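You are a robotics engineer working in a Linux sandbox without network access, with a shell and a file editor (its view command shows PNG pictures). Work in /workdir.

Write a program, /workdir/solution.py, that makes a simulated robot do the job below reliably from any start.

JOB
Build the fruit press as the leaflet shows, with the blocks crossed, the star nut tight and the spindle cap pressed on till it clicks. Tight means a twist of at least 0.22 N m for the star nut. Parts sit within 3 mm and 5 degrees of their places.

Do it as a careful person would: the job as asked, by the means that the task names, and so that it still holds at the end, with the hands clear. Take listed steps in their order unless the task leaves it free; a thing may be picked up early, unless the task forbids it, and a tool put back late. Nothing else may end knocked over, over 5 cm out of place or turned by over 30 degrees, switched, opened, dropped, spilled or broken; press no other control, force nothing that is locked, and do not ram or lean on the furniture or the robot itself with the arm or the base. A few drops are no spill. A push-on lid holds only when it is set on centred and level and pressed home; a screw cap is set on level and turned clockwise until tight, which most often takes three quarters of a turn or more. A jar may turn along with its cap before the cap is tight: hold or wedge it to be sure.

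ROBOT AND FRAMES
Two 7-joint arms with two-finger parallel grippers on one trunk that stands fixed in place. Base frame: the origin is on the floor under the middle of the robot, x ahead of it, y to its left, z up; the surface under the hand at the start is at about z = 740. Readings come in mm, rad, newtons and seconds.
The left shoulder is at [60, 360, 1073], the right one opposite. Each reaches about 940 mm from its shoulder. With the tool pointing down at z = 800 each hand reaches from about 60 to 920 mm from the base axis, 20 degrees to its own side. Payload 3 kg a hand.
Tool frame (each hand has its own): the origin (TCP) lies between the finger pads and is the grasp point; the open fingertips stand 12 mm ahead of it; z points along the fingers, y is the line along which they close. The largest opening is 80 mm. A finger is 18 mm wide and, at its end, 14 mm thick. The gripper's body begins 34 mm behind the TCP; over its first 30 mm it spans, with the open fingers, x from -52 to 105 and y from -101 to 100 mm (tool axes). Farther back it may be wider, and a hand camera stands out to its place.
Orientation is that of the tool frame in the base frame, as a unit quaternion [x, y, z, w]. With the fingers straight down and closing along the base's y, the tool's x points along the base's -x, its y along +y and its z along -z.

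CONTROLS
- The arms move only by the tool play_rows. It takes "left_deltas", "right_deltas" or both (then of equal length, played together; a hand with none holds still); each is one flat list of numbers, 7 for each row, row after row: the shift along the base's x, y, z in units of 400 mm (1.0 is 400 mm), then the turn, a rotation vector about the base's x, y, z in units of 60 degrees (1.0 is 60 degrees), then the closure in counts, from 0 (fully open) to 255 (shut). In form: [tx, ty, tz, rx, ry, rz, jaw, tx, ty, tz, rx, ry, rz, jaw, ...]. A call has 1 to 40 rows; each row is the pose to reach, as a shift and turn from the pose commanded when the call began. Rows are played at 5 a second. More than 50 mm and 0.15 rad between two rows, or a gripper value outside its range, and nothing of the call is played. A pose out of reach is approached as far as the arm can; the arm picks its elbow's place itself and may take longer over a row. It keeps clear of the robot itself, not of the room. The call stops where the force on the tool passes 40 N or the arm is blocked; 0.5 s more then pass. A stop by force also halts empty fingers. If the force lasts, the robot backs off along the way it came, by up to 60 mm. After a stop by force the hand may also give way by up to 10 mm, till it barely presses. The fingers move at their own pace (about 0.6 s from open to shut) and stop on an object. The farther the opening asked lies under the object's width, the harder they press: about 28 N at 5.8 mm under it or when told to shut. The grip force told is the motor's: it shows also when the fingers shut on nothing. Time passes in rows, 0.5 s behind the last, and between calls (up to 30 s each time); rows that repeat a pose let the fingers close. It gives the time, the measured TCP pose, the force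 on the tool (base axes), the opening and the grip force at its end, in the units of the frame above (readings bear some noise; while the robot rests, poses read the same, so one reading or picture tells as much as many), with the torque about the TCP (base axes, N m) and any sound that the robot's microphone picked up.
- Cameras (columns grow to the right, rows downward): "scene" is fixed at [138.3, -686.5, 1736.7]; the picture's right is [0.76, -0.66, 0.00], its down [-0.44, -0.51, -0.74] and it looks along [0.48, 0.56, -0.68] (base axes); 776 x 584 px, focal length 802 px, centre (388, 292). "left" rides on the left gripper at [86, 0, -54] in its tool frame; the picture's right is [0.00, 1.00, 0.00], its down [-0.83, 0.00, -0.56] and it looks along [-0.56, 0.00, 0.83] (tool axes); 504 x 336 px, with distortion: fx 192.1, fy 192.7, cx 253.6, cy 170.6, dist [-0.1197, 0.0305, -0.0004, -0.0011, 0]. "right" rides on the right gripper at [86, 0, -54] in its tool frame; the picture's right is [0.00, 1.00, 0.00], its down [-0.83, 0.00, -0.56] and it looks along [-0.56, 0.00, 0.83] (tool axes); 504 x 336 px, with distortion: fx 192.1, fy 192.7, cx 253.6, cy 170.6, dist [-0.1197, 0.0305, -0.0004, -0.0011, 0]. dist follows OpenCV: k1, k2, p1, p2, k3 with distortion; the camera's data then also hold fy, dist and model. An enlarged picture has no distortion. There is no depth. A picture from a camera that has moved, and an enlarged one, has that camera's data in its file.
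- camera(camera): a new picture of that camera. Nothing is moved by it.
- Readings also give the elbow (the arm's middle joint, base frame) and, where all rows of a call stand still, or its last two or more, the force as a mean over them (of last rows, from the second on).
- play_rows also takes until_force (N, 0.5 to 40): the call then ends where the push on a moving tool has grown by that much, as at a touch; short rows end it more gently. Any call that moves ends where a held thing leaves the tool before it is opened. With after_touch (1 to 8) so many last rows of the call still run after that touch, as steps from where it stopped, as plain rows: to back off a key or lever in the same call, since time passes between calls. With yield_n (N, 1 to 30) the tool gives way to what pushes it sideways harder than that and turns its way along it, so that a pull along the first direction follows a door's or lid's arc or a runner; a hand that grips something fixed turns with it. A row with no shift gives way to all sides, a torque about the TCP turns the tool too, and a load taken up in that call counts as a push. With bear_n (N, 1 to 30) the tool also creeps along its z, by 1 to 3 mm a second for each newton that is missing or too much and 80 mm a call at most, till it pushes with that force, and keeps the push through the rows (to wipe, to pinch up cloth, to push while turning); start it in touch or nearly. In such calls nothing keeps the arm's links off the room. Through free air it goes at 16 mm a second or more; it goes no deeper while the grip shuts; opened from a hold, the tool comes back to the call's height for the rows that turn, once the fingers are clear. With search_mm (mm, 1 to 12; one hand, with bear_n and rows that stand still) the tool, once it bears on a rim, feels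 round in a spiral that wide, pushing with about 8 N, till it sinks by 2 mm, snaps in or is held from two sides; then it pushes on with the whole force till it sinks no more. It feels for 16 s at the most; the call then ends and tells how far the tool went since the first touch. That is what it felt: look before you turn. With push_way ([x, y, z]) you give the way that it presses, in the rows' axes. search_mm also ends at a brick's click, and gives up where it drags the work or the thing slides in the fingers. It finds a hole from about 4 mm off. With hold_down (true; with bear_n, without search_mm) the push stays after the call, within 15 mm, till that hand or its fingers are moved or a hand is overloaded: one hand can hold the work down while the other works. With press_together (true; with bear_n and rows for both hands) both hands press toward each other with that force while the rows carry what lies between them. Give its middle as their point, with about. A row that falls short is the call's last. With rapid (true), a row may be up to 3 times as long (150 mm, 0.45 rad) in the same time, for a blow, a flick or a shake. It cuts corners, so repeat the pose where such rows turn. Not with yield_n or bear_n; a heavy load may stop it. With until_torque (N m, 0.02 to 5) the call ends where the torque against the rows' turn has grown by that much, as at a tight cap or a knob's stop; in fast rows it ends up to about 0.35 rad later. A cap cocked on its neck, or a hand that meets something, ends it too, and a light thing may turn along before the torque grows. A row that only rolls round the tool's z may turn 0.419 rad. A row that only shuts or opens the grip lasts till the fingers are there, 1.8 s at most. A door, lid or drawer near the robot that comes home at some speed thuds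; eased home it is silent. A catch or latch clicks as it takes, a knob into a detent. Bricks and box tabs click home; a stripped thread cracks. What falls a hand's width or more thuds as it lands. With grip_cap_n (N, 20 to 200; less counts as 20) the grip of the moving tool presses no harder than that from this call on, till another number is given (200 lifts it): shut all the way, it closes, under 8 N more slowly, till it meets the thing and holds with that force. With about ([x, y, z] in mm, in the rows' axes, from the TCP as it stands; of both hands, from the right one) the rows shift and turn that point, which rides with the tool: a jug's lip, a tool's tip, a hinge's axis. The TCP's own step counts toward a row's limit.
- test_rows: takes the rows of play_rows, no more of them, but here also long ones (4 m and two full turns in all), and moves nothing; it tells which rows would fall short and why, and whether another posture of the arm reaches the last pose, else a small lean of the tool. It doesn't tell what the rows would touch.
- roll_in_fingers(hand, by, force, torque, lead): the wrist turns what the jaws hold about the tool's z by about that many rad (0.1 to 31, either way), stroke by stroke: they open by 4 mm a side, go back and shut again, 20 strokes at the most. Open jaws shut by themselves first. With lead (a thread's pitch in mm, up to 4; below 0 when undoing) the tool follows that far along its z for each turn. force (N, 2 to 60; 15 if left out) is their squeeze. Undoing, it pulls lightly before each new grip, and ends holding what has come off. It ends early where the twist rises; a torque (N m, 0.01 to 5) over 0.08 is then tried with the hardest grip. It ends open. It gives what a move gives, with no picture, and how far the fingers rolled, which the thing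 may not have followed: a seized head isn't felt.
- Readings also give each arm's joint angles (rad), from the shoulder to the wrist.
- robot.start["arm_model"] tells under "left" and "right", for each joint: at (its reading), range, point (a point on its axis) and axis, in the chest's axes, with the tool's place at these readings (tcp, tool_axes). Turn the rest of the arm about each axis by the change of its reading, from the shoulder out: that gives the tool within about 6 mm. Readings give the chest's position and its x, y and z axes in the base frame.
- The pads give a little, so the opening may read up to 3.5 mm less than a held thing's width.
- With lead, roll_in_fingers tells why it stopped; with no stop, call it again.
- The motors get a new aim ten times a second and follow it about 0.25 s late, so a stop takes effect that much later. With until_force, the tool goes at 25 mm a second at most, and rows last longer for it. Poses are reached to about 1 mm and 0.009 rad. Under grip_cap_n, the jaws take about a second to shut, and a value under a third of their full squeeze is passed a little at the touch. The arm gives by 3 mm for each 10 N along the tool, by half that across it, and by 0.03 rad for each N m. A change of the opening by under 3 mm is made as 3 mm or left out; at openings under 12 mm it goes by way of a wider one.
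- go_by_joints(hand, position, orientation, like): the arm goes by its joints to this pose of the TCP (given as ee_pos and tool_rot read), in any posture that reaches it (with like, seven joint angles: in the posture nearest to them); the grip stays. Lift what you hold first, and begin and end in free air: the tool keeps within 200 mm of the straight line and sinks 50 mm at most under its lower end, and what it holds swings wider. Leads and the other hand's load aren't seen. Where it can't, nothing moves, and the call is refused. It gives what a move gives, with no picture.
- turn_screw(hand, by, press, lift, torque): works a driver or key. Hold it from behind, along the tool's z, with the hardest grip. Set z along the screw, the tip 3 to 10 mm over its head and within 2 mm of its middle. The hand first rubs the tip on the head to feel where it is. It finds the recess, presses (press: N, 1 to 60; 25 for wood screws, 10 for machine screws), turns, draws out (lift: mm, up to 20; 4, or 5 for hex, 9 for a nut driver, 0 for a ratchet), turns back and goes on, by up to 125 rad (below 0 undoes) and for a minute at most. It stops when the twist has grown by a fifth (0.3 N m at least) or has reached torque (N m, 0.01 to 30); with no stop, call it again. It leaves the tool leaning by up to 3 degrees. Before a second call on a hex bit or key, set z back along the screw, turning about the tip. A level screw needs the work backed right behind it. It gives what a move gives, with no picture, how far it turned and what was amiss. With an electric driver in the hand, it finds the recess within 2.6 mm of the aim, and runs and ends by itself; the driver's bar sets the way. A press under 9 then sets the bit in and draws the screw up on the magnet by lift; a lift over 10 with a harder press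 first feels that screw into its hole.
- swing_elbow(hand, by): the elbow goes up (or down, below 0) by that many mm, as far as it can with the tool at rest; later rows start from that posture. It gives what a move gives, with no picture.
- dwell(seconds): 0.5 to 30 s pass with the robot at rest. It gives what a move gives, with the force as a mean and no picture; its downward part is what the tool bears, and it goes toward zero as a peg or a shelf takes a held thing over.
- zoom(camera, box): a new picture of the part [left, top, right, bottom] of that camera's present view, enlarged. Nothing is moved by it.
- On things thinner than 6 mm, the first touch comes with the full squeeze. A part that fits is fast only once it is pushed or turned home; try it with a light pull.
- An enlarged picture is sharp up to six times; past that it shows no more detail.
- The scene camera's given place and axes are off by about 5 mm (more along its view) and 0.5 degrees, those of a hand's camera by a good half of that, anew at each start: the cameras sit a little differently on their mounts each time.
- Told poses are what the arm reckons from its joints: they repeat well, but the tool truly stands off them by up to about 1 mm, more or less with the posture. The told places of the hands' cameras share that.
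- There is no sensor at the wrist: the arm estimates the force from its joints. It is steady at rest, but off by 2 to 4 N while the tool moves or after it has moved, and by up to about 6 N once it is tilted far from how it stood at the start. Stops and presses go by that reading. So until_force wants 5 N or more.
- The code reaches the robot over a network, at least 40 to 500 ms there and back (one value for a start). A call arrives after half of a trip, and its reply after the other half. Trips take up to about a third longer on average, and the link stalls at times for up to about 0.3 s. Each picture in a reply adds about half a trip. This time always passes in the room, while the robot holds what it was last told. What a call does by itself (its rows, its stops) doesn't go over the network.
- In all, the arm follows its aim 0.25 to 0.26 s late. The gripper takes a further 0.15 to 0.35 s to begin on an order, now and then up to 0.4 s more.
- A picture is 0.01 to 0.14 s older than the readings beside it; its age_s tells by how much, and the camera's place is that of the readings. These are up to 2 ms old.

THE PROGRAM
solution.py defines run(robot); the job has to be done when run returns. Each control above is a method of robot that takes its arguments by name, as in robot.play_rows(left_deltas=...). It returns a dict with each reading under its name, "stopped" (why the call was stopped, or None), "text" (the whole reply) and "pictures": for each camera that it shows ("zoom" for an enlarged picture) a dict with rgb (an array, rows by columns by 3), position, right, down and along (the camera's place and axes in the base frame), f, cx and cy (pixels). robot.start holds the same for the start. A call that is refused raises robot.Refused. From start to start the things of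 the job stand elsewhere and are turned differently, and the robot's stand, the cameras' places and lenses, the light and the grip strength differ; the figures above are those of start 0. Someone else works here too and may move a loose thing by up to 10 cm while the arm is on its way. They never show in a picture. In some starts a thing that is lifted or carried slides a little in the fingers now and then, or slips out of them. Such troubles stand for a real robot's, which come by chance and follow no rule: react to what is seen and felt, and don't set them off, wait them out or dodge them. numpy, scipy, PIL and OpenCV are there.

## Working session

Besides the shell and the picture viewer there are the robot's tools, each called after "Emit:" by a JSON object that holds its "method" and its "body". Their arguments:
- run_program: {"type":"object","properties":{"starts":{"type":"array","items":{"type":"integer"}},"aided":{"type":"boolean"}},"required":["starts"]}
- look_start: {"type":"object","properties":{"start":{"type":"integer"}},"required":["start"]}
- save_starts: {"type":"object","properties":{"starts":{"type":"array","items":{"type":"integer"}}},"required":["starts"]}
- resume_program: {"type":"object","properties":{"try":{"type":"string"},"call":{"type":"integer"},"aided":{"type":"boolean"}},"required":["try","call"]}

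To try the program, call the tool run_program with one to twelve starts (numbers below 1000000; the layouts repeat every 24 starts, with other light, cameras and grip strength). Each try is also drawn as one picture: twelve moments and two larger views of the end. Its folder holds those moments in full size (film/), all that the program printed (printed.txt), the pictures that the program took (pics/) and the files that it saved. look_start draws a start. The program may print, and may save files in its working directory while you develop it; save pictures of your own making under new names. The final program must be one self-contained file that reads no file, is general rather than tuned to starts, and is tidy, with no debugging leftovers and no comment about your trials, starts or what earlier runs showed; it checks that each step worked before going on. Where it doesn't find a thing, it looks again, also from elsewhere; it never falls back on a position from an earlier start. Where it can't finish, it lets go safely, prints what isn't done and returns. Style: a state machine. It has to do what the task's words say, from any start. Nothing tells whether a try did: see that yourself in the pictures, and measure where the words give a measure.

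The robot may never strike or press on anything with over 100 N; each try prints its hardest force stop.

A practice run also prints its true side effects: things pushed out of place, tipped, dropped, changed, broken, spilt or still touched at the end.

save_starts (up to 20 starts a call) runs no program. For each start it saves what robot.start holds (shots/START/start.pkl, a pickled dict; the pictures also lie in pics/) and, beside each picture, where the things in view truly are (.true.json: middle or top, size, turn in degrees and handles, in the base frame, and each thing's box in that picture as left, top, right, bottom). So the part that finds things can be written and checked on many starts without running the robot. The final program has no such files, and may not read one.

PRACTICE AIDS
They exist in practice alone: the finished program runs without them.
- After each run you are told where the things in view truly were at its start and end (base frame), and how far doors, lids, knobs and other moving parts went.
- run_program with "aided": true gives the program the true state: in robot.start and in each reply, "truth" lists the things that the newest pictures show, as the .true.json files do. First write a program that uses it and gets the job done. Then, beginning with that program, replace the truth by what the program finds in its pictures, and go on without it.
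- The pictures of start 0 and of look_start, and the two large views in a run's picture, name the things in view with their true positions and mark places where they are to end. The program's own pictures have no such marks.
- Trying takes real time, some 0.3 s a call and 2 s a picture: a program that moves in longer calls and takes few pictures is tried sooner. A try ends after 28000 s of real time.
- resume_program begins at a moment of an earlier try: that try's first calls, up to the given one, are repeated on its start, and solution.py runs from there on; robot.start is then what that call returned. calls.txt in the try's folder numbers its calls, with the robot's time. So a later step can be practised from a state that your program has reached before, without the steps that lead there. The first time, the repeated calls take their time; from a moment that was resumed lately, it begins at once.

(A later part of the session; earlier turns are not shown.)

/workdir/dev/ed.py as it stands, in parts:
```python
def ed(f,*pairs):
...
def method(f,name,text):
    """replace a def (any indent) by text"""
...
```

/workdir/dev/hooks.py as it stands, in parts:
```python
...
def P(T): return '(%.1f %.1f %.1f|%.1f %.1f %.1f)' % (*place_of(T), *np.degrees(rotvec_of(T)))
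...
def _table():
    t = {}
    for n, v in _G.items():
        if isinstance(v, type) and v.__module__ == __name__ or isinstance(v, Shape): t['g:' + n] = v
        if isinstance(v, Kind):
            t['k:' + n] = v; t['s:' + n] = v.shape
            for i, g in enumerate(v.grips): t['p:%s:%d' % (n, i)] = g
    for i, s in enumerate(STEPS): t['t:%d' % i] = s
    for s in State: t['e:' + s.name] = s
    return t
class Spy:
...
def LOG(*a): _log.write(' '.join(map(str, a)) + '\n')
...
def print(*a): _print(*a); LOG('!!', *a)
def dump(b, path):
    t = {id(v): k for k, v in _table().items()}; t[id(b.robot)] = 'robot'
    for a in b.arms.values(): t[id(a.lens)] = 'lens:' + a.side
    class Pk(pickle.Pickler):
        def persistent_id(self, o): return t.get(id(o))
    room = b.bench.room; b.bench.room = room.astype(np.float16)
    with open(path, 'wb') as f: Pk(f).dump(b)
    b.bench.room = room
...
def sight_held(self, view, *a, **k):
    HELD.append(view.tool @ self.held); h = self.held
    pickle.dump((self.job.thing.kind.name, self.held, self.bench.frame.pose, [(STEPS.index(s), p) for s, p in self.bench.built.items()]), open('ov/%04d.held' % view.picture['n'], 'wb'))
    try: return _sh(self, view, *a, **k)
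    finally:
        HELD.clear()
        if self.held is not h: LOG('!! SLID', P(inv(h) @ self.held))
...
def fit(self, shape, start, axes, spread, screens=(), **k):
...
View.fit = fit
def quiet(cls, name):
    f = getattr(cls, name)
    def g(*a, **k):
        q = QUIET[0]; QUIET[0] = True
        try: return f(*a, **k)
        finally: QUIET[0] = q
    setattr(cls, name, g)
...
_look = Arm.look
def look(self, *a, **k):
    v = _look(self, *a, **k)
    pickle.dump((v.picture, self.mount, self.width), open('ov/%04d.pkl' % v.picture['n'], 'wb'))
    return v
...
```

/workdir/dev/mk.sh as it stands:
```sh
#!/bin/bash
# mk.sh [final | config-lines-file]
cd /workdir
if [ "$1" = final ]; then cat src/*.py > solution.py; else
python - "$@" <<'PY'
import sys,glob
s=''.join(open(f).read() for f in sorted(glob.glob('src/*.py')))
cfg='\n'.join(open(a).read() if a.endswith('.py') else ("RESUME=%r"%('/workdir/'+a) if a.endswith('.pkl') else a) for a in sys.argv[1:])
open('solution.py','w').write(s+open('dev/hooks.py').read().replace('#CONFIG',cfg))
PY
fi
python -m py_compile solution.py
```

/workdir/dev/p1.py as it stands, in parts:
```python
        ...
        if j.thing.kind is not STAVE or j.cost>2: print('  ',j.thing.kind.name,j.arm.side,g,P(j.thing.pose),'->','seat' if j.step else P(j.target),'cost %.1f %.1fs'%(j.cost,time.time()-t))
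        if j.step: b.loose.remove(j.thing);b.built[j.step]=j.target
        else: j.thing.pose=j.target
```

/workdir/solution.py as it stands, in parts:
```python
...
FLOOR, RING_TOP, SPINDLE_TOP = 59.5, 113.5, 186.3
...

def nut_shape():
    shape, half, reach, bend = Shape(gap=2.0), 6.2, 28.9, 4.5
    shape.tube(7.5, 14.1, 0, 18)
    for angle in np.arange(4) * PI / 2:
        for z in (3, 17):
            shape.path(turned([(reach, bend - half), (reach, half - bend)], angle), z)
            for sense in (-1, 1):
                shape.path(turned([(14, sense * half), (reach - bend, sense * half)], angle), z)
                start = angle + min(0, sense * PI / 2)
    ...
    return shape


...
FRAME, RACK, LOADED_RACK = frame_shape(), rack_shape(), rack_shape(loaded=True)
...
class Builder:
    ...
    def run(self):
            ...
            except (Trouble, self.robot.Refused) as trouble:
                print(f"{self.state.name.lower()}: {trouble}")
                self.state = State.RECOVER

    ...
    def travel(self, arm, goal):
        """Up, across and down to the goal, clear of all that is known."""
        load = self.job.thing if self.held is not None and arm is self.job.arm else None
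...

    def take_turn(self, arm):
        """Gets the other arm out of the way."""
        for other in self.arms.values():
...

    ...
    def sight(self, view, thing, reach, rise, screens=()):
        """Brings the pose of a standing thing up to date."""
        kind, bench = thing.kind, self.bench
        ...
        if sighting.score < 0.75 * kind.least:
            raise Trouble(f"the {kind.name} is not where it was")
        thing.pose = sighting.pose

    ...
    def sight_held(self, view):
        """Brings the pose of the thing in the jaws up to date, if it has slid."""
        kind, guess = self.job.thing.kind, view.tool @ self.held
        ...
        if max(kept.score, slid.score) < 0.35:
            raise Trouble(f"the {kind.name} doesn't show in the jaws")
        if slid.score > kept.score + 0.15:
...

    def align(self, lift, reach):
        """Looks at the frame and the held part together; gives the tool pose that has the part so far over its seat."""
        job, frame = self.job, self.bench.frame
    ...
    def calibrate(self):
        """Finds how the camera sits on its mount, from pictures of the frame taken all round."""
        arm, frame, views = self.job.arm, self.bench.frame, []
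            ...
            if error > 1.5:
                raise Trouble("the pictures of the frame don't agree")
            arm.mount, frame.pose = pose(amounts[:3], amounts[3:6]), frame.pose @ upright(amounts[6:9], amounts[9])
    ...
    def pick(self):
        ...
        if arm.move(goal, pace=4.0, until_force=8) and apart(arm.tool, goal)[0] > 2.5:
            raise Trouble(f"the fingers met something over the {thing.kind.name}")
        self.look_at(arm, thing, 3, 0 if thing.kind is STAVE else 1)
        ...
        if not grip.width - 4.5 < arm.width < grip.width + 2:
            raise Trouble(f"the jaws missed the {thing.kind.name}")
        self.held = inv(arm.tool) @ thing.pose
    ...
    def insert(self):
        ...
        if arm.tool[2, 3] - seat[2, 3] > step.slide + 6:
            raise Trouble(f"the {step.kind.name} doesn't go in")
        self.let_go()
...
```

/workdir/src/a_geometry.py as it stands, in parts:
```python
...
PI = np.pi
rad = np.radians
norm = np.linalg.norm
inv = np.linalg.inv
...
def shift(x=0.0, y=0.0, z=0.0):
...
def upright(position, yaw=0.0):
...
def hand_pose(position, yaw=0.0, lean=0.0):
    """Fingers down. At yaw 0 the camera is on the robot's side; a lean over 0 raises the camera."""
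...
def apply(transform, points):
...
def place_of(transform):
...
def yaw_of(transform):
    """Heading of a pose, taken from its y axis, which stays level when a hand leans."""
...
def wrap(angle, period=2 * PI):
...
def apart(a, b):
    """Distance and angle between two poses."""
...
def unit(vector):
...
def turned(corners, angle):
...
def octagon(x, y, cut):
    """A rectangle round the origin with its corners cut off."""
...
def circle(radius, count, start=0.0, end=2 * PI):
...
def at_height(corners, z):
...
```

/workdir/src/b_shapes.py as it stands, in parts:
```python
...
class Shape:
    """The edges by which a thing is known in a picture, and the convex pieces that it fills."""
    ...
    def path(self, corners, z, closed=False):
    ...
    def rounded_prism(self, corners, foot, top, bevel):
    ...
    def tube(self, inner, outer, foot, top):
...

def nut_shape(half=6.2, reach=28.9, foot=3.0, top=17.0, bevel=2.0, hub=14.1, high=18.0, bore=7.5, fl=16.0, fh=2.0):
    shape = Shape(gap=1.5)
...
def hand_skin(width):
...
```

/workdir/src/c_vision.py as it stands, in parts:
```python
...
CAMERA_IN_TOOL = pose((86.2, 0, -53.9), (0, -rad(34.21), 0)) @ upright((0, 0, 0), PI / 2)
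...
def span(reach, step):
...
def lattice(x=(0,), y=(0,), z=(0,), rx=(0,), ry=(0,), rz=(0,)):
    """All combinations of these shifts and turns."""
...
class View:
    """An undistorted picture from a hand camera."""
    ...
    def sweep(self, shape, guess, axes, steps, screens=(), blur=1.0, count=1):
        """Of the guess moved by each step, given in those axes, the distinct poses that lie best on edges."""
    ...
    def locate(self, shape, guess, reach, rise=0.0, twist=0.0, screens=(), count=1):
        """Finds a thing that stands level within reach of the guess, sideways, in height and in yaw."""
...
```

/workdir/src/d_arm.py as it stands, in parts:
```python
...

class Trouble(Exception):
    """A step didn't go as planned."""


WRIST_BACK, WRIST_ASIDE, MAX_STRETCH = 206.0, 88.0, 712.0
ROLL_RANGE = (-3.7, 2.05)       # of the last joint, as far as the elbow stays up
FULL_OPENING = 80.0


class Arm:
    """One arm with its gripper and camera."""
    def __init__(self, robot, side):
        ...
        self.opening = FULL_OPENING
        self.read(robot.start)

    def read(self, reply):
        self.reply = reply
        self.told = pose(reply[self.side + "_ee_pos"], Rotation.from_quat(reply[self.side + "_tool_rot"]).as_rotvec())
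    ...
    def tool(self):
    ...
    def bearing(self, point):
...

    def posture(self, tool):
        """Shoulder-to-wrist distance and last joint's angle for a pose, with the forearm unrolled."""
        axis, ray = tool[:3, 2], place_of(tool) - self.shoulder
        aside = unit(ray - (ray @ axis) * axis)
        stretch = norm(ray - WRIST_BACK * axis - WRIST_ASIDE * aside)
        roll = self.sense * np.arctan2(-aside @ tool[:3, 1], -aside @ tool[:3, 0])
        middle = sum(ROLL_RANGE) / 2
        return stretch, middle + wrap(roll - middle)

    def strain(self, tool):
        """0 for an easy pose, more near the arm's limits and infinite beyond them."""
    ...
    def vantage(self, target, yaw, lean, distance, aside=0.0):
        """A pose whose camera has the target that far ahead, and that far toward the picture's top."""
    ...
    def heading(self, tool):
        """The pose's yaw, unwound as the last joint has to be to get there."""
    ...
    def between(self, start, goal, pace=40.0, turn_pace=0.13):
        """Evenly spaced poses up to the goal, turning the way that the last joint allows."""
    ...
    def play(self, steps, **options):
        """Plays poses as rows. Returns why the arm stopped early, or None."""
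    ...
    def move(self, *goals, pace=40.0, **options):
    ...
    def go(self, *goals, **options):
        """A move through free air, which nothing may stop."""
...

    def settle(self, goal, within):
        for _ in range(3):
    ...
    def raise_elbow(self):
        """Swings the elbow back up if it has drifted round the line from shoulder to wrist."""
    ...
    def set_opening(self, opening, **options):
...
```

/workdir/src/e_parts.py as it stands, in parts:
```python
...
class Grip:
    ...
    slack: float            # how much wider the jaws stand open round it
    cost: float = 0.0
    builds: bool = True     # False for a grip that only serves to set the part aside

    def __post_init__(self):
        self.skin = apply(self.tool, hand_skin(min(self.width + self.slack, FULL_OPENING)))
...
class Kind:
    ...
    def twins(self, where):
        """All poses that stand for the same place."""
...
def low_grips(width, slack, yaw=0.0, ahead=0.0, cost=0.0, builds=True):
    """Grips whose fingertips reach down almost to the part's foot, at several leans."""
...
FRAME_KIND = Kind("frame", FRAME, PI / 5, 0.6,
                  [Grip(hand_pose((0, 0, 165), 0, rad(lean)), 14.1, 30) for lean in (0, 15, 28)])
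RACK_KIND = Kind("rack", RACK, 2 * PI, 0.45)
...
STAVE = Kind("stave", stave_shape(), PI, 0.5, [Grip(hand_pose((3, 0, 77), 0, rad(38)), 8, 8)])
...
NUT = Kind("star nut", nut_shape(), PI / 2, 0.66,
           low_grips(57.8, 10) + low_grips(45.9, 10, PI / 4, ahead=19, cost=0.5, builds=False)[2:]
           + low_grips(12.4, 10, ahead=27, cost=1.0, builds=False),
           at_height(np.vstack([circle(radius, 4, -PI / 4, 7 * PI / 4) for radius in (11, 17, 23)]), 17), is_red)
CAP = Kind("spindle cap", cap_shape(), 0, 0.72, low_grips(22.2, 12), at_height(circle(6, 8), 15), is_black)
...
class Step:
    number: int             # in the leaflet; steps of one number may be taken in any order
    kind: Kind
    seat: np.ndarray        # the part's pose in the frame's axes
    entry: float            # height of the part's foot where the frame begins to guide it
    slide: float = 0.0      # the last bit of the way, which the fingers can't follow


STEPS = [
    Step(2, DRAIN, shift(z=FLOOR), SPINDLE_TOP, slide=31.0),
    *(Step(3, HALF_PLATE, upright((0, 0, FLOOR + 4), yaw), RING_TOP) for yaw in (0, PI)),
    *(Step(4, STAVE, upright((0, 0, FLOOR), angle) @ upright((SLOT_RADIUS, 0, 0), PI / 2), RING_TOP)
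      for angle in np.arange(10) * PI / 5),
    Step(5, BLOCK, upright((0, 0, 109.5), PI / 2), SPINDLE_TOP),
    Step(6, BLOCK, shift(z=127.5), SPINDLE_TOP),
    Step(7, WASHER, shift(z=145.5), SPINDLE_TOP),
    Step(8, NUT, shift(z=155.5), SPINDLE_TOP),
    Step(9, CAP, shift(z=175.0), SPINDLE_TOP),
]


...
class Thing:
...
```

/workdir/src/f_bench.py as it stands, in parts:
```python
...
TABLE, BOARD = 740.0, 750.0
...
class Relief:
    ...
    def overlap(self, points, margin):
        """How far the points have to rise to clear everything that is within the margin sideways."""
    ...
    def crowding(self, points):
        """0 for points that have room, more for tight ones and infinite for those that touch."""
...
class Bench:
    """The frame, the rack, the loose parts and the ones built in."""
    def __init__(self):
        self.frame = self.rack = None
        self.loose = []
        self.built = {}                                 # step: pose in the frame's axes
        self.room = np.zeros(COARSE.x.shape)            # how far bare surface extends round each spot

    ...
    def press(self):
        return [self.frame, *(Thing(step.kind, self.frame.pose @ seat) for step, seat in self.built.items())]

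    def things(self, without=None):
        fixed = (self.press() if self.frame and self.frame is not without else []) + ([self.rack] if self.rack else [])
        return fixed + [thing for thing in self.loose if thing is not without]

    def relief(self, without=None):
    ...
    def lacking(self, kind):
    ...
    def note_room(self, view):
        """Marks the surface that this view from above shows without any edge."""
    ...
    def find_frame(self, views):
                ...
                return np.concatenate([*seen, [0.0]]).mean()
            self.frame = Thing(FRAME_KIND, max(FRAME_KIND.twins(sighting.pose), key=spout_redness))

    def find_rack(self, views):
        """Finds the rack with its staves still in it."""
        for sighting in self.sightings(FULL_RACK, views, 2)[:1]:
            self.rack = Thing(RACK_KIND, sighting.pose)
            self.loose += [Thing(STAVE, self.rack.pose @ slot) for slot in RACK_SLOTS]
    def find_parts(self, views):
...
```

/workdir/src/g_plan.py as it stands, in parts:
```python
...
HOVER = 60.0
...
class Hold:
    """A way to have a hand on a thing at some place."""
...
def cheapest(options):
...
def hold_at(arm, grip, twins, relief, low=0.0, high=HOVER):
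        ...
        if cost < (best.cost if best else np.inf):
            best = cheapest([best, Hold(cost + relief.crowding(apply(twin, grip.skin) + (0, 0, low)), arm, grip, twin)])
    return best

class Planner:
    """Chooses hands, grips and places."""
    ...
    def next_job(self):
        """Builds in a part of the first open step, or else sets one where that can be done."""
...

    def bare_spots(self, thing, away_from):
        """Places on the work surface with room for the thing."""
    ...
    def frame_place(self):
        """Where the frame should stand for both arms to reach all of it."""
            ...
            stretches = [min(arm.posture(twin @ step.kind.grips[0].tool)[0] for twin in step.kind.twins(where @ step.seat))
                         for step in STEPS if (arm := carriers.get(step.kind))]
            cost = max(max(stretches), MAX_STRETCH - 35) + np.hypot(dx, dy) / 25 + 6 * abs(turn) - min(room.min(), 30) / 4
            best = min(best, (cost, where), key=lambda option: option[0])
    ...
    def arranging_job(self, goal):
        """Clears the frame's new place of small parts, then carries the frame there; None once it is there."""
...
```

```bash
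cd /workdir; cat > dev/t.py <<'E'
import sys; sys.path.insert(0,'dev')
from ed import *
method('b','nut_shape','''
def nut_shape():
    shape = Shape(gap=1.5)
    shape.tube(7.4, 14.0, 0, 18)
    for angle in (0, PI / 2):
        shape.rounded_prism(turned(octagon(29.0, 6.5, 2.25), angle), 2.4, 17.4, 2.25)
    return shape
''')
# arm
ed('d','''class Trouble(Exception):
    """A step didn't go as planned."""
''','''class Trouble(Exception):
    """A step didn't go as planned; perhaps because the given thing isn't where it was."""

    def __init__(self, text, missing=None):
        super().__init__(text)
        self.missing = missing
''',
'''FULL_OPENING = 80.0
''','''FULL_OPENING = 80.0
FOREARM_SECTION = np.vstack([at_height(circle(62 * np.cos(dip), 16), -62 * np.sin(dip)) for dip in rad([0, 25, 50, 75])])
''',
'''        self.read(robot.start)

''','''        self.read(robot.start)
        self.home = self.tool

''',
'''    def posture(self, tool):
        """Shoulder-to-wrist distance and last joint's angle for a pose, with the forearm unrolled."""
        axis, ray = tool[:3, 2], place_of(tool) - self.shoulder
        aside = unit(ray - (ray @ axis) * axis)
        stretch = norm(ray - WRIST_BACK * axis - WRIST_ASIDE * aside)
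        roll = self.sense * np.arctan2(-aside @ tool[:3, 1], -aside @ tool[:3, 0])
        middle = sum(ROLL_RANGE) / 2
        return stretch, middle + wrap(roll - middle)
''','''    def wrist(self, tool):
        """Where the forearm ends for a pose, as long as it is unrolled."""
        axis, ray = tool[:3, 2], place_of(tool) - self.shoulder
        return place_of(tool) - WRIST_BACK * axis - WRIST_ASIDE * unit(ray - (ray @ axis) * axis)

    def forearm(self, tool):
        """Points on the forearm's underside, where it lies as low as it can."""
        wrist = self.wrist(tool)
        return np.vstack([wrist + along * unit(self.shoulder - wrist) + FOREARM_SECTION for along in (0, 50, 100)])

    def posture(self, tool):
        """Shoulder-to-wrist distance and last joint's angle for a pose."""
        wrist, middle = self.wrist(tool), sum(ROLL_RANGE) / 2
        x, y = (wrist - place_of(tool)) @ tool[:3, :2]
        return norm(wrist - self.shoulder), middle + wrap(self.sense * np.arctan2(y, x) - middle)

    def clockwise_room(self, tool):
        """How far the hand can turn clockwise from a pose."""
        roll = self.posture(tool)[1]
        return roll - ROLL_RANGE[0] if self.side == "left" else ROLL_RANGE[1] - roll
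''',
'''    def settle(self''','''    def screw(self, axis, angle, lead, pace, **options):
        """Turns clockwise round an upright axis, sinking by the lead for each turn."""
        turns = np.linspace(0, angle, int(angle / pace) + 2)[1:]
        steps = [upright(axis - (0, 0, lead * turn / (2 * PI)), -turn) @ shift(*-axis) @ self.tool for turn in turns]
        return self.play(steps + 2 * steps[-1:], **options)

    def settle(self''',
'''    def look(self''','''    def spans(self, width):
        """Whether the shut jaws stand as they do on a thing of that width."""
        return width - 4.5 < self.width < width + 2

    def look(self''')
ed('e','low_grips(12.4, 10','low_grips(13, 10',
'''    Step(8, NUT, shift(z=155.5), SPINDLE_TOP),
    Step(9, CAP, shift(z=175.0), SPINDLE_TOP),
]
''','''    NUT_STEP := Step(8, NUT, shift(z=167.0), SPINDLE_TOP),
    CAP_STEP := Step(9, CAP, shift(z=175.0), SPINDLE_TOP),
]
WRENCH = Grip(hand_pose((0, 0, 16), PI / 4), 35.7, 24)      # the pads lie between the star nut's arms
NUT_HOME, LEAD = 156.0, 2.0
''','shift(z=145.5)','shift(z=146.0)','shift(z=127.5)','shift(z=128.0)','(0, 0, 109.5)','(0, 0, 110.0)',
'''    kind: Kind
    pose: np.ndarray
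''','''    kind: Kind
    pose: np.ndarray        # None while it is sought


@dataclass(eq=False)
class Fitted:
    """A part that is built in and goes where the frame goes."""
    kind: Kind
    frame: Thing
    seat: np.ndarray

    @property
    def pose(self):
        return self.frame.pose @ self.seat
''')
ed('f','''        self.frame = self.rack = None
        self.loose = []
        self.built = {}                                 # step: pose in the frame's axes
''','''        self.frame, self.rack = Thing(FRAME_KIND, None), Thing(RACK_KIND, None)
        self.loose = []
        self.built = {}                                 # step: fitted part
        self.tight = self.clicked = False
''',
'''        return [self.frame, *(Thing(step.kind, self.frame.pose @ seat) for step, seat in self.built.items())]
''','''        return [] if self.frame.pose is None else [self.frame, *self.built.values()]
''',
'''        fixed = (self.press() if self.frame and self.frame is not without else []) + ([self.rack] if self.rack else [])
        return fixed + [thing for thing in self.loose if thing is not without]
''','''        things = [*([] if without is self.frame else self.press()), self.rack, *self.loose]
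        return [thing for thing in things if thing is not without and thing.pose is not None]

    def forget(self, thing):
        if thing in self.loose:
            self.loose.remove(thing)
        thing.pose = None
''',
"self.frame = Thing(FRAME_KIND, max(FRAME_KIND.twins(sighting.pose), key=spout_redness))","self.frame.pose = max(FRAME_KIND.twins(sighting.pose), key=spout_redness)",
"self.rack = Thing(RACK_KIND, sighting.pose)","self.rack.pose = sighting.pose")
ed('g','''            best = cheapest([best, Hold(cost + relief.crowding(apply(twin, grip.skin) + (0, 0, low)), arm, grip, twin)])
''','''            points = np.vstack([apply(twin, grip.skin), arm.forearm(tool)]) + (0, 0, low)
            best = cheapest([best, Hold(cost + relief.crowding(points), arm, grip, twin)])
''',
'''    cost: float = 0.0

    @classmethod''','''    cost: float = 0.0
    tries: int = 0

    @classmethod''',
'''                         for step in STEPS if (arm := carriers.get(step.kind))]
            cost = max(max(stretches), MAX_STRETCH - 35)''','''                         for step in STEPS if step not in bench.built and (arm := carriers.get(step.kind))]
            cost = max([*stretches, MAX_STRETCH - 35])''',
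'''    def bare_spots(''','''    def wrench_hold(self, nut):
        """The hold on the star nut that allows the longest stroke."""
        holds = [Hold(arm.strain(tool) - arm.clockwise_room(tool) + (0.0 if arm.calibrated else 9.0), arm, WRENCH, twin)
                 for arm in self.arms for twin in NUT.twins(nut.pose) for tool in [twin @ WRENCH.tool]
                 if arm.strain(shift(z=30) @ tool) < 1]
        if not holds:
            raise Trouble("no hand can turn the star nut")
        return cheapest(holds)

    def bare_spots(''')
E
python dev/t.py; cat > src/h_builder.py <<'E'
# ---------------------------------------------------------------------------------------------
# The state machine

class State(Enum):
    SURVEY = auto()
    CHOOSE = auto()
    CALIBRATE = auto()
    PICK = auto()
    SET_DOWN = auto()
    INSERT = auto()
    VERIFY = auto()
    TIGHTEN = auto()
    PRESS = auto()
    RECOVER = auto()
    INSPECT = auto()
    LEAVE = auto()
    DONE = auto()


LOOKOUTS = [[("left", 660, 400), ("left", 660, 130), ("right", 660, -130), ("right", 660, -380)],
            [("left", 790, 400), ("left", 790, 130)],
            [("left", 570, 400), ("left", 570, 130)],
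            [("right", 790, -130), ("right", 790, -380), ("right", 570, -130), ("right", 570, -380)]]
CALIBRATION_POSES = [(-170, 34), (-185, 8), (-115, 18), (-55, 0), (0, -18), (55, 0)]    # turn and lean, degrees
FRAME_OUTLINE = np.vstack([at_height(circle(68, 12), RING_TOP), (0, 0, SPINDLE_TOP)])
CLEAR_HEIGHT = 1010.0


class Builder:
    def __init__(self, robot):
        self.robot = robot
        self.arms = {side: Arm(robot, side) for side in ("left", "right")}
        self.bench = Bench()
        self.planner = Planner(self.bench, list(self.arms.values()))
        self.frame_goal = None
        self.arranged = False
        self.job = None
        self.held = None            # pose of the job's thing in the tool, while the jaws hold it
        self.trouble = None
        self.patience = 20          # how many more setbacks and detours are put up with
        self.surveys = self.strokes = 0
        self.state = State.SURVEY

    def run(self):
        while self.state is not State.DONE:
            try:
                self.state = getattr(self, self.state.name.lower())()
            except (Trouble, self.robot.Refused) as trouble:
                print(f"{self.state.name.lower()}: {trouble}")
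                self.trouble = trouble
                self.patience -= 1
                self.state = State.RECOVER if self.patience > -5 else State.DONE
        self.report()

    def report(self):
        bench = self.bench
        undone = [f"a {step.kind.name} is not in place" for step in STEPS if step not in bench.built]
        undone += ["the star nut is not tight"] * (not bench.tight) + ["the cap has not clicked"] * (not bench.clicked)
        print("Not done: " + "; ".join(undone) if undone else "The fruit press is built.")

    # Moving about

    def travel(self, arm, goal):
        """Up, across and down to the goal, clear of all that is known."""
        load = self.job.thing if self.held is not None and arm is self.job.arm else None
        relief, start = self.bench.relief(without=load), arm.tool
        skin = hand_skin(arm.opening) if load is None else np.vstack([hand_skin(arm.width), apply(self.held, load.kind.skin)])
        level = 0.0
        for step in (start, *arm.between(start, goal, pace=15.0)):
            points = np.vstack([apply(step, skin), arm.forearm(step)])
            level = max(level, step[2, 3] + max(relief.overlap(points, 12), TABLE + 30 - points[:, 2].min()) + 15)
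        rise, fall = (shift(z=level - end[2, 3]) @ end if end[2, 3] < level else None for end in (start, goal))
        arm.go(*(corner for corner in (rise, goal if fall is None else fall) if corner is not None))
        arm.raise_elbow()
        if fall is not None:
            arm.go(goal)

    def take_turn(self, arm):
        """Gets the other arm out of the way."""
        for other in self.arms.values():
            if other is not arm and apart(other.tool, other.rest)[0] > 30:
                self.travel(other, other.rest)

    def let_go(self):
        self.job.arm.set_opening(self.job.grip.width + self.job.grip.slack)
        self.held = None

    def holds(self, thing):
        return self.held is not None and thing is self.job.thing

    # Looking

    def sight(self, view, thing, reach, rise, screens=()):
        """Brings the pose of a standing thing up to date."""
        kind, bench = thing.kind, self.bench
        hidden_by = [(other.kind.shape, other.pose) for other in bench.things()
                     if other is not thing and not self.holds(other) and apart(other.pose, thing.pose)[0] < 220]
        twist = min(0.2, reach / 50) if kind.period else 0.0
        sighting = view.locate(kind.shape, thing.pose, reach, rise, twist, [*hidden_by, *screens], 4 if reach > 5 else 1)
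        if sighting.score < 0.75 * kind.least:
            raise Trouble(f"the {kind.name} is not where it was", missing=thing)
        thing.pose = sighting.pose

    def look_at(self, arm, thing, reach, rise, screens=()):
        outline = FRAME_OUTLINE if thing.kind is FRAME_KIND else thing.kind.shape.bounds
        points = apply(thing.pose, outline)
        view = arm.look(np.vstack([points + reach + 3, points - reach - 3]), least=45.0)
        self.sight(view, thing, reach, rise, screens)
        return view

    def sight_held(self, view):
        """Brings the pose of the thing in the jaws up to date, if it has slid."""
        kind, guess = self.job.thing.kind, view.tool @ self.held
        screens = [(part.kind.shape, part.pose) for part in self.bench.press()]
        kept = view.fit(kind.shape, guess, view.tool, (0.7, 0.5, 0.7, 0.005, 0.01, 0.005), screens)
        slides = lattice(x=span(7, 0.7), z=span(7, 0.7), ry=span(0.24, 0.03))
        guess = view.sweep(kind.shape, guess, view.tool, slides, screens, 1.5)[0]
        slid = view.fit(kind.shape, guess, view.tool, (1.5, 0.7, 1.5, 0.01, 0.03, 0.01), screens)
        if max(kept.score, slid.score) < 0.35:
            raise Trouble(f"the {kind.name} doesn't show in the jaws")
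        if slid.score > kept.score + 0.15:
            self.held = inv(view.tool) @ slid.pose

    def sight_seat(self, view, part, lifts, twist):
        """Finds how high a part sits on the spindle or in its slot, and how it is turned. Tells if it shows at all."""
        shape, axes = part.kind.shape, part.pose
        screens = [(other.kind.shape, other.pose) for other in self.bench.press() if other is not part]
        steps = lattice(z=np.arange(*lifts, 0.5), rz=span(twist, 0.02))
        sighting = max((view.fit(shape, guess, axes, (0.15, 0.15, 2, 0.003, 0.003, 0.03 if twist else 1e-5), screens)
                        for guess in view.sweep(shape, axes, axes, steps, screens, 1.5, 2)), key=lambda found: found.score)
        change = inv(axes) @ sighting.pose
        part.seat = part.seat @ upright((0, 0, change[2, 3]), yaw_of(change))
        return sighting.score > 0.6 * part.kind.least

    def align(self, lift, reach):
        """Looks at the frame and the held part together; gives the tool pose that has the part so far over its seat."""
        job, frame = self.job, self.bench.frame
        shape, where = job.thing.kind.shape, job.arm.tool @ self.held
        view = job.arm.look(np.vstack([apply(frame.pose, FRAME_OUTLINE), apply(where, shape.bounds)]))
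        self.sight_held(view)
        self.sight(view, frame, reach, 2, [(shape, view.tool @ self.held)])
        return shift(z=lift) @ frame.pose @ job.target @ inv(self.held)

    # States

    def survey(self):
        """Looks over the table from above till all that is needed is found; each time from other spots."""
        bench, views = self.bench, []
        nudge = turned((min(self.surveys, 1) * 35, 0), 2.4 * self.surveys)
        self.surveys += 1
        bench.room[:] = 0
        for lookouts in LOOKOUTS:
            for side, *spot in lookouts:
                arm = self.arms[side]
                self.take_turn(arm)
                if self.held is None:
                    arm.opening = FULL_OPENING
                self.travel(arm, arm.vantage(np.append(spot + nudge, TABLE), PI, rad(34), 400))
                views.append(arm.look(apply(arm.tool @ CAMERA_IN_TOOL, [(-300, -270, 400), (300, 170, 400)])))
                bench.note_room(views[-1])
            if bench.frame.pose is None:
                bench.find_frame(views)
            if bench.rack.pose is None:
                bench.find_rack(views)
            if bench.frame.pose is not None and bench.rack.pose is not None:
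                bench.find_parts(views)
                views = []
                if not any(bench.lacking(step.kind) for step in STEPS):
                    break
        return State.CHOOSE

    def choose(self):
        bench = self.bench
        if self.held is not None:
            return State.INSERT if self.job.step else State.SET_DOWN
        if self.patience <= 0:
            return State.LEAVE
        if bench.frame.pose is None or bench.rack.pose is None:
            self.patience -= 4
            return State.SURVEY
        if NUT_STEP in bench.built and not bench.tight:
            return State.TIGHTEN
        if len(bench.built) == len(STEPS):
            return State.INSPECT if bench.clicked else State.PRESS
        wanted = next(step.kind for step in STEPS if step not in bench.built)
        if not any(thing.kind is wanted for thing in bench.loose):
            print(f"no {wanted.name} is in sight")
            self.patience -= 4
            return State.SURVEY
        self.job = None
        if not self.arranged and wanted not in (NUT, CAP):
            if self.frame_goal is None:
                self.frame_goal = self.planner.frame_place()
            self.job = self.planner.arranging_job(self.frame_goal)
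            self.arranged = self.job is None
        self.job = self.job or self.planner.next_job()
        self.take_turn(self.job.arm)
        return State.PICK if self.job.arm.calibrated else State.CALIBRATE

    def calibrate(self):
        """Finds how the camera sits on its mount, from pictures of the frame taken all round."""
        arm, frame, views = self.job.arm, self.bench.frame, []
        for turn, lean in CALIBRATION_POSES:
            middle = apply(frame.pose, (0, 0, RING_TOP))
            self.travel(arm, arm.vantage(middle, arm.bearing(middle) + arm.sense * rad(turn), rad(lean), 215, aside=35))
            views.append((self.look_at(arm, frame, 18, 10), frame.pose))
        marks = np.vstack([at_height(circle(60, 4), RING_TOP), (0, 0, SPINDLE_TOP)])
        for _ in range(2):
            fits = [view.fit(FRAME, where, shift(*apply(where, (0, 0, RING_TOP))), (5, 5, 5, 0.03, 0.03, 0.03)).pose
                    for view, where in views]
            seen = [apply(inv(view.camera) @ where, marks) for (view, _), where in zip(views, fits)]

            def misses(amounts):
                mount, where = pose(amounts[:3], amounts[3:6]), frame.pose @ upright(amounts[6:9], amounts[9])
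                return np.ravel([apply(view.told @ mount, points) - apply(where, marks) for (view, _), points in zip(views, seen)])

            amounts = least_squares(misses, np.zeros(10), loss="soft_l1", x_scale=[1, 1, 1, 0.01, 0.01, 0.01, 1, 1, 1, 0.01]).x
            error = np.sqrt(np.mean(misses(amounts) ** 2))
            if error > 1.5:
                raise Trouble("the pictures of the frame don't agree")
            arm.mount, frame.pose = pose(amounts[:3], amounts[3:6]), frame.pose @ upright(amounts[6:9], amounts[9])
            views = [(View(view.picture, arm.mount, view.width), frame.pose) for view, _ in views]
        arm.calibrated = True
        return State.CHOOSE

    def pick(self):
        job = self.job
        arm, thing, grip = job.arm, job.thing, job.grip
        arm.opening = min(grip.width + grip.slack, FULL_OPENING)
        self.travel(arm, shift(z=HOVER) @ thing.pose @ job.grasp)
        self.look_at(arm, thing, 15, 0 if thing.kind is STAVE else 10)
        clear = thing.kind.skin[:, 2].max() + 5 - apply(job.grasp, hand_skin(arm.opening))[:, 2].min()
        arm.go(shift(z=min(clear, HOVER)) @ thing.pose @ job.grasp, pace=20.0)
        self.look_at(arm, thing, 4, 0 if thing.kind is STAVE else 2)
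        goal = thing.pose @ job.grasp
        arm.settle(shift(z=arm.tool[2, 3] - goal[2, 3]) @ goal, within=0.8)
        if arm.move(goal, pace=4.0, until_force=8) and apart(arm.tool, goal)[0] > 2.5:
            raise Trouble(f"the fingers met something over the {thing.kind.name}")
        self.look_at(arm, thing, 3, 0 if thing.kind is STAVE else 1)
        arm.settle(thing.pose @ job.grasp, within=0.6)
        arm.set_opening(0)
        if not arm.spans(grip.width):
            raise Trouble(f"the jaws missed the {thing.kind.name}", missing=thing)
        self.held = inv(arm.tool) @ thing.pose
        self.held[1, 3] = inv(job.grasp)[1, 3]
        arm.go(shift(z=26) @ arm.tool, pace=8.0)
        return State.INSERT if job.step else State.SET_DOWN

    def set_down(self):
        job = self.job
        arm, thing = job.arm, job.thing
        self.take_turn(arm)
        self.travel(arm, shift(z=22) @ job.target @ inv(self.held))
        if thing.kind is not FRAME_KIND:
            self.sight_held(arm.look(apply(arm.tool @ self.held, thing.kind.shape.bounds)))
            arm.go(shift(z=14) @ job.target @ inv(self.held), pace=10.0)
        touched = arm.move(shift(z=-16) @ job.target @ inv(self.held), pace=2.0, until_force=20 if thing.kind is FRAME_KIND else 6)
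        if not touched or not arm.spans(job.grip.width):
            raise Trouble(f"the {thing.kind.name} has not come to stand")
        landed = arm.tool @ self.held
        thing.pose = upright(place_of(landed), yaw_of(landed))
        self.let_go()
        self.patience -= 1
        arm.go(shift(z=45) @ arm.tool, pace=15.0)
        self.look_at(arm, thing, 6, 4)
        return State.CHOOSE

    def insert(self):
        job = self.job
        arm, step = job.arm, job.step
        entry = step.entry - step.seat[2, 3]
        self.take_turn(arm)
        self.travel(arm, shift(z=entry + 22) @ self.bench.frame.pose @ job.target @ inv(self.held))
        goal = self.align(entry + 3, 8)
        arm.go(goal, pace=10.0)
        goal = self.align(entry + 3, 2)
        arm.settle(goal, within=0.6)
        if step is CAP_STEP:
            return State.PRESS
        seat = shift(z=-entry - 3) @ goal
        if not arm.move(shift(z=-8) @ goal, pace=1.0, until_force=9):
            arm.move(shift(z=step.slide or -2.5) @ seat, pace=4.0, until_force=9)
        if arm.tool[2, 3] - seat[2, 3] > step.slide + 6:
            raise Trouble(f"the {step.kind.name} doesn't go in")
        self.let_go()
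        return State.VERIFY

    def verify(self):
        """Looks at the part aslant; one that isn't seated is taken up again."""
        job, bench = self.job, self.bench
        arm, kind, part = job.arm, job.thing.kind, Fitted(job.thing.kind, bench.frame, job.target)
        job.thing.pose = part.pose
        top = apply(part.pose, (0, 0, kind.skin[:, 2].max()))
        top[2] = max(top[2], apply(bench.frame.pose, (0, 0, RING_TOP))[2])
        self.travel(arm, arm.vantage(top, yaw_of(arm.tool), rad(8), 190))
        view = self.look_at(arm, bench.frame, 3, 2, [(kind.shape, part.pose)])
        if not self.sight_seat(view, part, (-4, 25), 0.16 if kind.period else 0):
            raise Trouble(f"the {kind.name} doesn't show in the press", missing=job.thing)
        job.thing.pose = part.pose
        lift, turn = apart(job.target, part.seat)
        if lift > 5 or (turn > rad(3.5) and kind is not NUT):
            print(f"the {kind.name} is {lift:.0f} mm and {np.degrees(turn):.0f} degrees off its seat")
            self.patience -= 1
            return State.PICK if self.patience > 0 else State.LEAVE
        bench.loose.remove(job.thing)
        bench.built[job.step] = part
        return State.CHOOSE

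    def tighten(self):
        """One stroke on the star nut. It is tight when the hand's twist falls far enough as the jaws let go."""
        bench, nut = self.bench, self.bench.built[NUT_STEP]
        self.strokes += 1
        if self.strokes > 24:
            return State.LEAVE
        hold = self.planner.wrench_hold(nut)
        arm, grasp = hold.arm, inv(nut.pose) @ hold.pose @ WRENCH.tool
        self.take_turn(arm)
        arm.opening = WRENCH.width + WRENCH.slack
        self.travel(arm, shift(z=35) @ nut.pose @ grasp)
        if not self.sight_seat(self.look_at(arm, bench.frame, 3, 2), nut, (-3, 3), 0.3):
            raise Trouble("the star nut doesn't show on the spindle")
        arm.go(nut.pose @ grasp, pace=10.0)
        arm.settle(nut.pose @ grasp, within=0.6)
        arm.set_opening(0)
        if not arm.spans(WRENCH.width):
            raise Trouble("the jaws missed the star nut")
        arm.go(shift(z=-1) @ arm.tool)
        axis, start, height = place_of(nut.pose), arm.tool, nut.seat[2, 3] - NUT_HOME
        if arm.screw(axis, arm.clockwise_room(start) - 0.5, LEAD, 0.04 if height < 3.5 else 0.2, until_torque=0.4):
            for _ in range(10):
                if arm.torque[2] < 0.6:
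                    arm.screw(axis, rad(2), LEAD, 0.04)
        twist, turn = arm.torque[2], arm.heading(start) - arm.heading(arm.tool)
        arm.set_opening(WRENCH.width + WRENCH.slack)
        nut.seat = nut.seat @ upright((0, 0, -LEAD * turn / (2 * PI)), -turn)
        bench.tight = twist - arm.torque[2] > 0.4 and nut.seat[2, 3] < NUT_HOME + 2.5
        return State.CHOOSE

    def press(self):
        job = self.job
        arm = job.arm
        for force in (6, 10, 10, 10):
            arm.move(shift(z=-20) @ arm.tool, pace=1.0, until_force=force)
            print(inv(self.bench.frame.pose) @ arm.tool @ self.held, arm.force, arm.reply["text"][-300:])
            arm.look(apply(arm.tool @ self.held, CAP.shape.bounds))
        self.let_go()
        self.bench.clicked = True
        return State.VERIFY

    def recover(self):
        """Gets the hands clear, then tries again, puts the load back or looks for what is missing."""
        bench, job, missing = self.bench, self.job, getattr(self.trouble, "missing", None)
        if self.held is not None and not job.arm.spans(job.grip.width):
            self.held, missing = None, job.thing
        for arm in self.arms.values():
            if arm.opening == 0 and self.held is None:
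                arm.set_opening(arm.width + 10)
            if arm.tool[2, 3] < CLEAR_HEIGHT - 5 and not self.holds(bench.frame):
                arm.move(shift(z=CLEAR_HEIGHT - arm.tool[2, 3]) @ arm.tool, pace=15.0)
        if self.held is not None:
            job.tries += 1
            if job.tries > 2 or self.patience <= 0:
                job.step, job.target = None, job.thing.pose
        if missing is None:
            return State.CHOOSE
        bench.forget(missing)
        if missing is bench.frame:
            self.frame_goal, self.arranged = None, False
        return State.SURVEY

    def inspect(self):
        return State.LEAVE

    def leave(self):
        """Takes both hands well clear of the press."""
        left, right = self.arms.values()
        self.take_turn(right)
        for arm in (right, left):
            self.travel(arm, arm.home)
        return State.DONE


def run(robot):
    Builder(robot).run()
E
python - <<'E'
s=open('/workdir/dev/hooks.py').read()
s=s.replace("[(STEPS.index(s), p) for s, p in self.bench.built.items()]","[(STEPS.index(s), p.seat) for s, p in self.bench.built.items()]")
s=s.replace("    for i, s in enumerate(STEPS): t['t:%d' % i] = s\n","    for i, s in enumerate(STEPS): t['t:%d' % i] = s\n    t['w'] = WRENCH\n")
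s=s.replace("def quiet(cls","""_ss = Builder.sight_seat
def sight_seat(self, view, part, *a):
    h = part.seat; r = _ss(self, view, part, *a); LOG('   SEAT', part.kind.name, r, P(part.seat), P(inv(h) @ part.seat)); return r
Builder.sight_seat = sight_seat
def quiet(cls""")
s=s.replace("    room = b.bench.room;","    b.trouble = b.trouble and Trouble(str(b.trouble), getattr(b.trouble, 'missing', None))\n    room = b.bench.room;")
open('/workdir/dev/hooks.py','w').write(s)
s=open('/workdir/dev/p1.py').read()
s=s.replace("b.built[j.step]=j.target","b.built[j.step]=Fitted(j.thing.kind,b.frame,j.target)")
open('/workdir/dev/p1.py','w').write(s)
E
dev/mk.sh; export OMP_NUM_THREADS=1 OPENBLAS_NUM_THREADS=1; python dev/p1.py 0 1 3 9
```

```text
START 0 (750.6 89.1 742.0 y-82.7) (650.6 65.1 742.0 y-118.7) 0.3s
   frame left 2 (750.6 89.1 742.0 y-82.7) -> (650.6 65.1 742.0 y-118.7) cost 0.5 0.1s
   drain plate right 0 (800.3 -113.0 742.0 y0.0) -> seat cost 0.8 0.1s
   half plate right 0 (725.8 -240.7 742.0 y-90.0) -> seat cost 2.0 0.1s
   half plate right 12 (806.6 -240.8 742.0 y-89.6) -> (660.0 -240.0 742.0 y-150.0) cost 0.5 0.2s
   half plate right 0 (660.0 -240.0 742.0 y-150.0) -> seat cost 2.3 0.1s
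   block right 0 (700.3 -119.1 742.0 y90.0) -> seat cost 1.1 0.1s
   block right 0 (634.8 -119.0 742.0 y90.1) -> seat cost 1.6 0.1s
   washer left 2 (703.7 563.3 742.0 y0.0) -> seat cost 0.0 0.1s
   star nut left 6 (887.4 526.6 742.0 y68.5) -> (660.0 360.0 750.0 y120.0) cost 1.3 0.5s
   star nut left 2 (660.0 360.0 750.0 y120.0) -> seat cost 0.0 0.1s
no hand can bring a spindle cap to its place
START 1 (743.1 120.5 742.0 y-65.7) (603.1 84.5 742.0 y-89.7) 0.3s
   frame left 2 (743.1 120.5 742.0 y-65.7) -> (603.1 84.5 742.0 y-89.7) cost 0.5 0.1s
   drain plate right 0 (802.3 -104.2 742.0 y0.0) -> seat cost 0.8 0.1s
   half plate right 0 (733.0 -234.9 742.0 y-87.0) -> seat cost 2.2 0.1s
   half plate right 12 (814.0 -233.6 742.0 y-87.2) -> (660.0 -240.0 742.0 y-150.0) cost 0.5 0.3s
   half plate right 0 (660.0 -240.0 742.0 y-150.0) -> seat cost 2.3 0.1s
   block right 0 (701.9 -109.9 742.0 y92.5) -> seat cost 0.8 0.1s
   block right 0 (636.3 -112.5 742.0 y92.5) -> seat cost 0.8 0.1s
   washer left 2 (669.7 284.7 750.0 y0.0) -> seat cost 0.0 0.2s
   star nut left 5 (543.0 400.0 742.0 y43.0) -> (620.0 340.0 750.0 y150.0) cost 1.0 0.3s
   star nut left 2 (620.0 340.0 750.0 y150.0) -> seat cost 0.0 0.1s
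no hand can bring a spindle cap to its place
START 3 (730.4 -49.8 742.0 y-92.0) (670.4 -25.8 742.0 y-92.0) 0.2s
   washer left 2 (558.9 -17.9 742.0 y0.0) -> (660.0 180.0 750.0 y-0.0) cost 0.6 0.9s
   frame right 2 (730.4 -49.8 742.0 y-92.0) -> (670.4 -25.8 742.0 y-92.0) cost 0.5 0.1s
   drain plate right 0 (806.9 -256.0 742.0 y0.0) -> seat cost 0.8 0.1s
   half plate right 0 (723.9 -378.2 742.0 y-94.1) -> seat cost 2.1 0.1s
   half plate right 12 (805.4 -382.6 742.0 y-93.8) -> (660.0 -360.0 742.0 y-150.0) cost 0.5 0.2s
   half plate right 0 (660.0 -360.0 742.0 y-150.0) -> seat cost 2.3 0.1s
   block right 0 (708.1 -248.4 742.0 y86.0) -> seat cost 1.8 0.1s
   block right 0 (641.8 -244.8 742.0 y86.2) -> seat cost 0.4 0.1s
   washer left 2 (660.0 180.0 750.0 y-0.0) -> seat cost 0.0 0.1s
   star nut left 3 (889.1 366.0 742.0 y18.4) -> seat cost 0.4 0.1s
no hand can bring a spindle cap to its place
START 9 (738.9 -49.5 742.0 y-92.0) (658.9 -49.5 742.0 y-92.0) 0.2s
   spindle cap left 1 (676.6 81.0 742.0 y-0.0) -> (640.0 180.0 750.0 y60.0) cost 0.8 1.1s
   frame right 2 (738.9 -49.5 742.0 y-92.0) -> (658.9 -49.5 742.0 y-92.0) cost 0.5 0.1s
   drain plate right 0 (807.6 -270.0 742.0 y-0.0) -> seat cost 0.8 0.1s
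   half plate right 0 (732.1 -398.0 742.0 y-90.5) -> seat cost 2.1 0.1s
   half plate right 12 (813.2 -398.6 742.0 y-90.4) -> (660.0 -380.0 742.0 y-150.0) cost 0.5 0.2s
   half plate right 0 (660.0 -380.0 742.0 y-150.0) -> seat cost 2.1 0.1s
   block right 0 (706.9 -268.0 742.0 y89.8) -> seat cost 1.1 0.1s
   block right 0 (641.8 -268.0 742.0 y90.0) -> seat cost 0.3 0.1s
   washer left 3 (904.8 315.1 742.0 y-0.0) -> seat cost 0.7 0.1s
no hand can bring a star nut to its place
```

```bash
cd /workdir; sed -i 's/b.built\[j.step\]=Fitted(j.thing.kind,b.frame,j.target)/b.built[j.step]=Fitted(j.thing.kind,b.frame,shift(z=-11*(j.step is NUT_STEP))@j.target)/' dev/p1.py; cat > dev/s.sh <<'E'
#!/bin/bash
# short account of runs
cd /workdir
for d in runs/$1*; do echo "--- $d $(tail -1 $d/printed.txt | cut -c1-100) $(grep -o 'cpu[0-9]*' $d/log.txt | tail -1)"; awk '/^== /{s=$2" "$3} /^!!|EXTRA/{print s, $0}' $d/log.txt | cut -c1-230 | head -${2:-12}; done
E
chmod +x dev/s.sh
```

```text
(no output)
```

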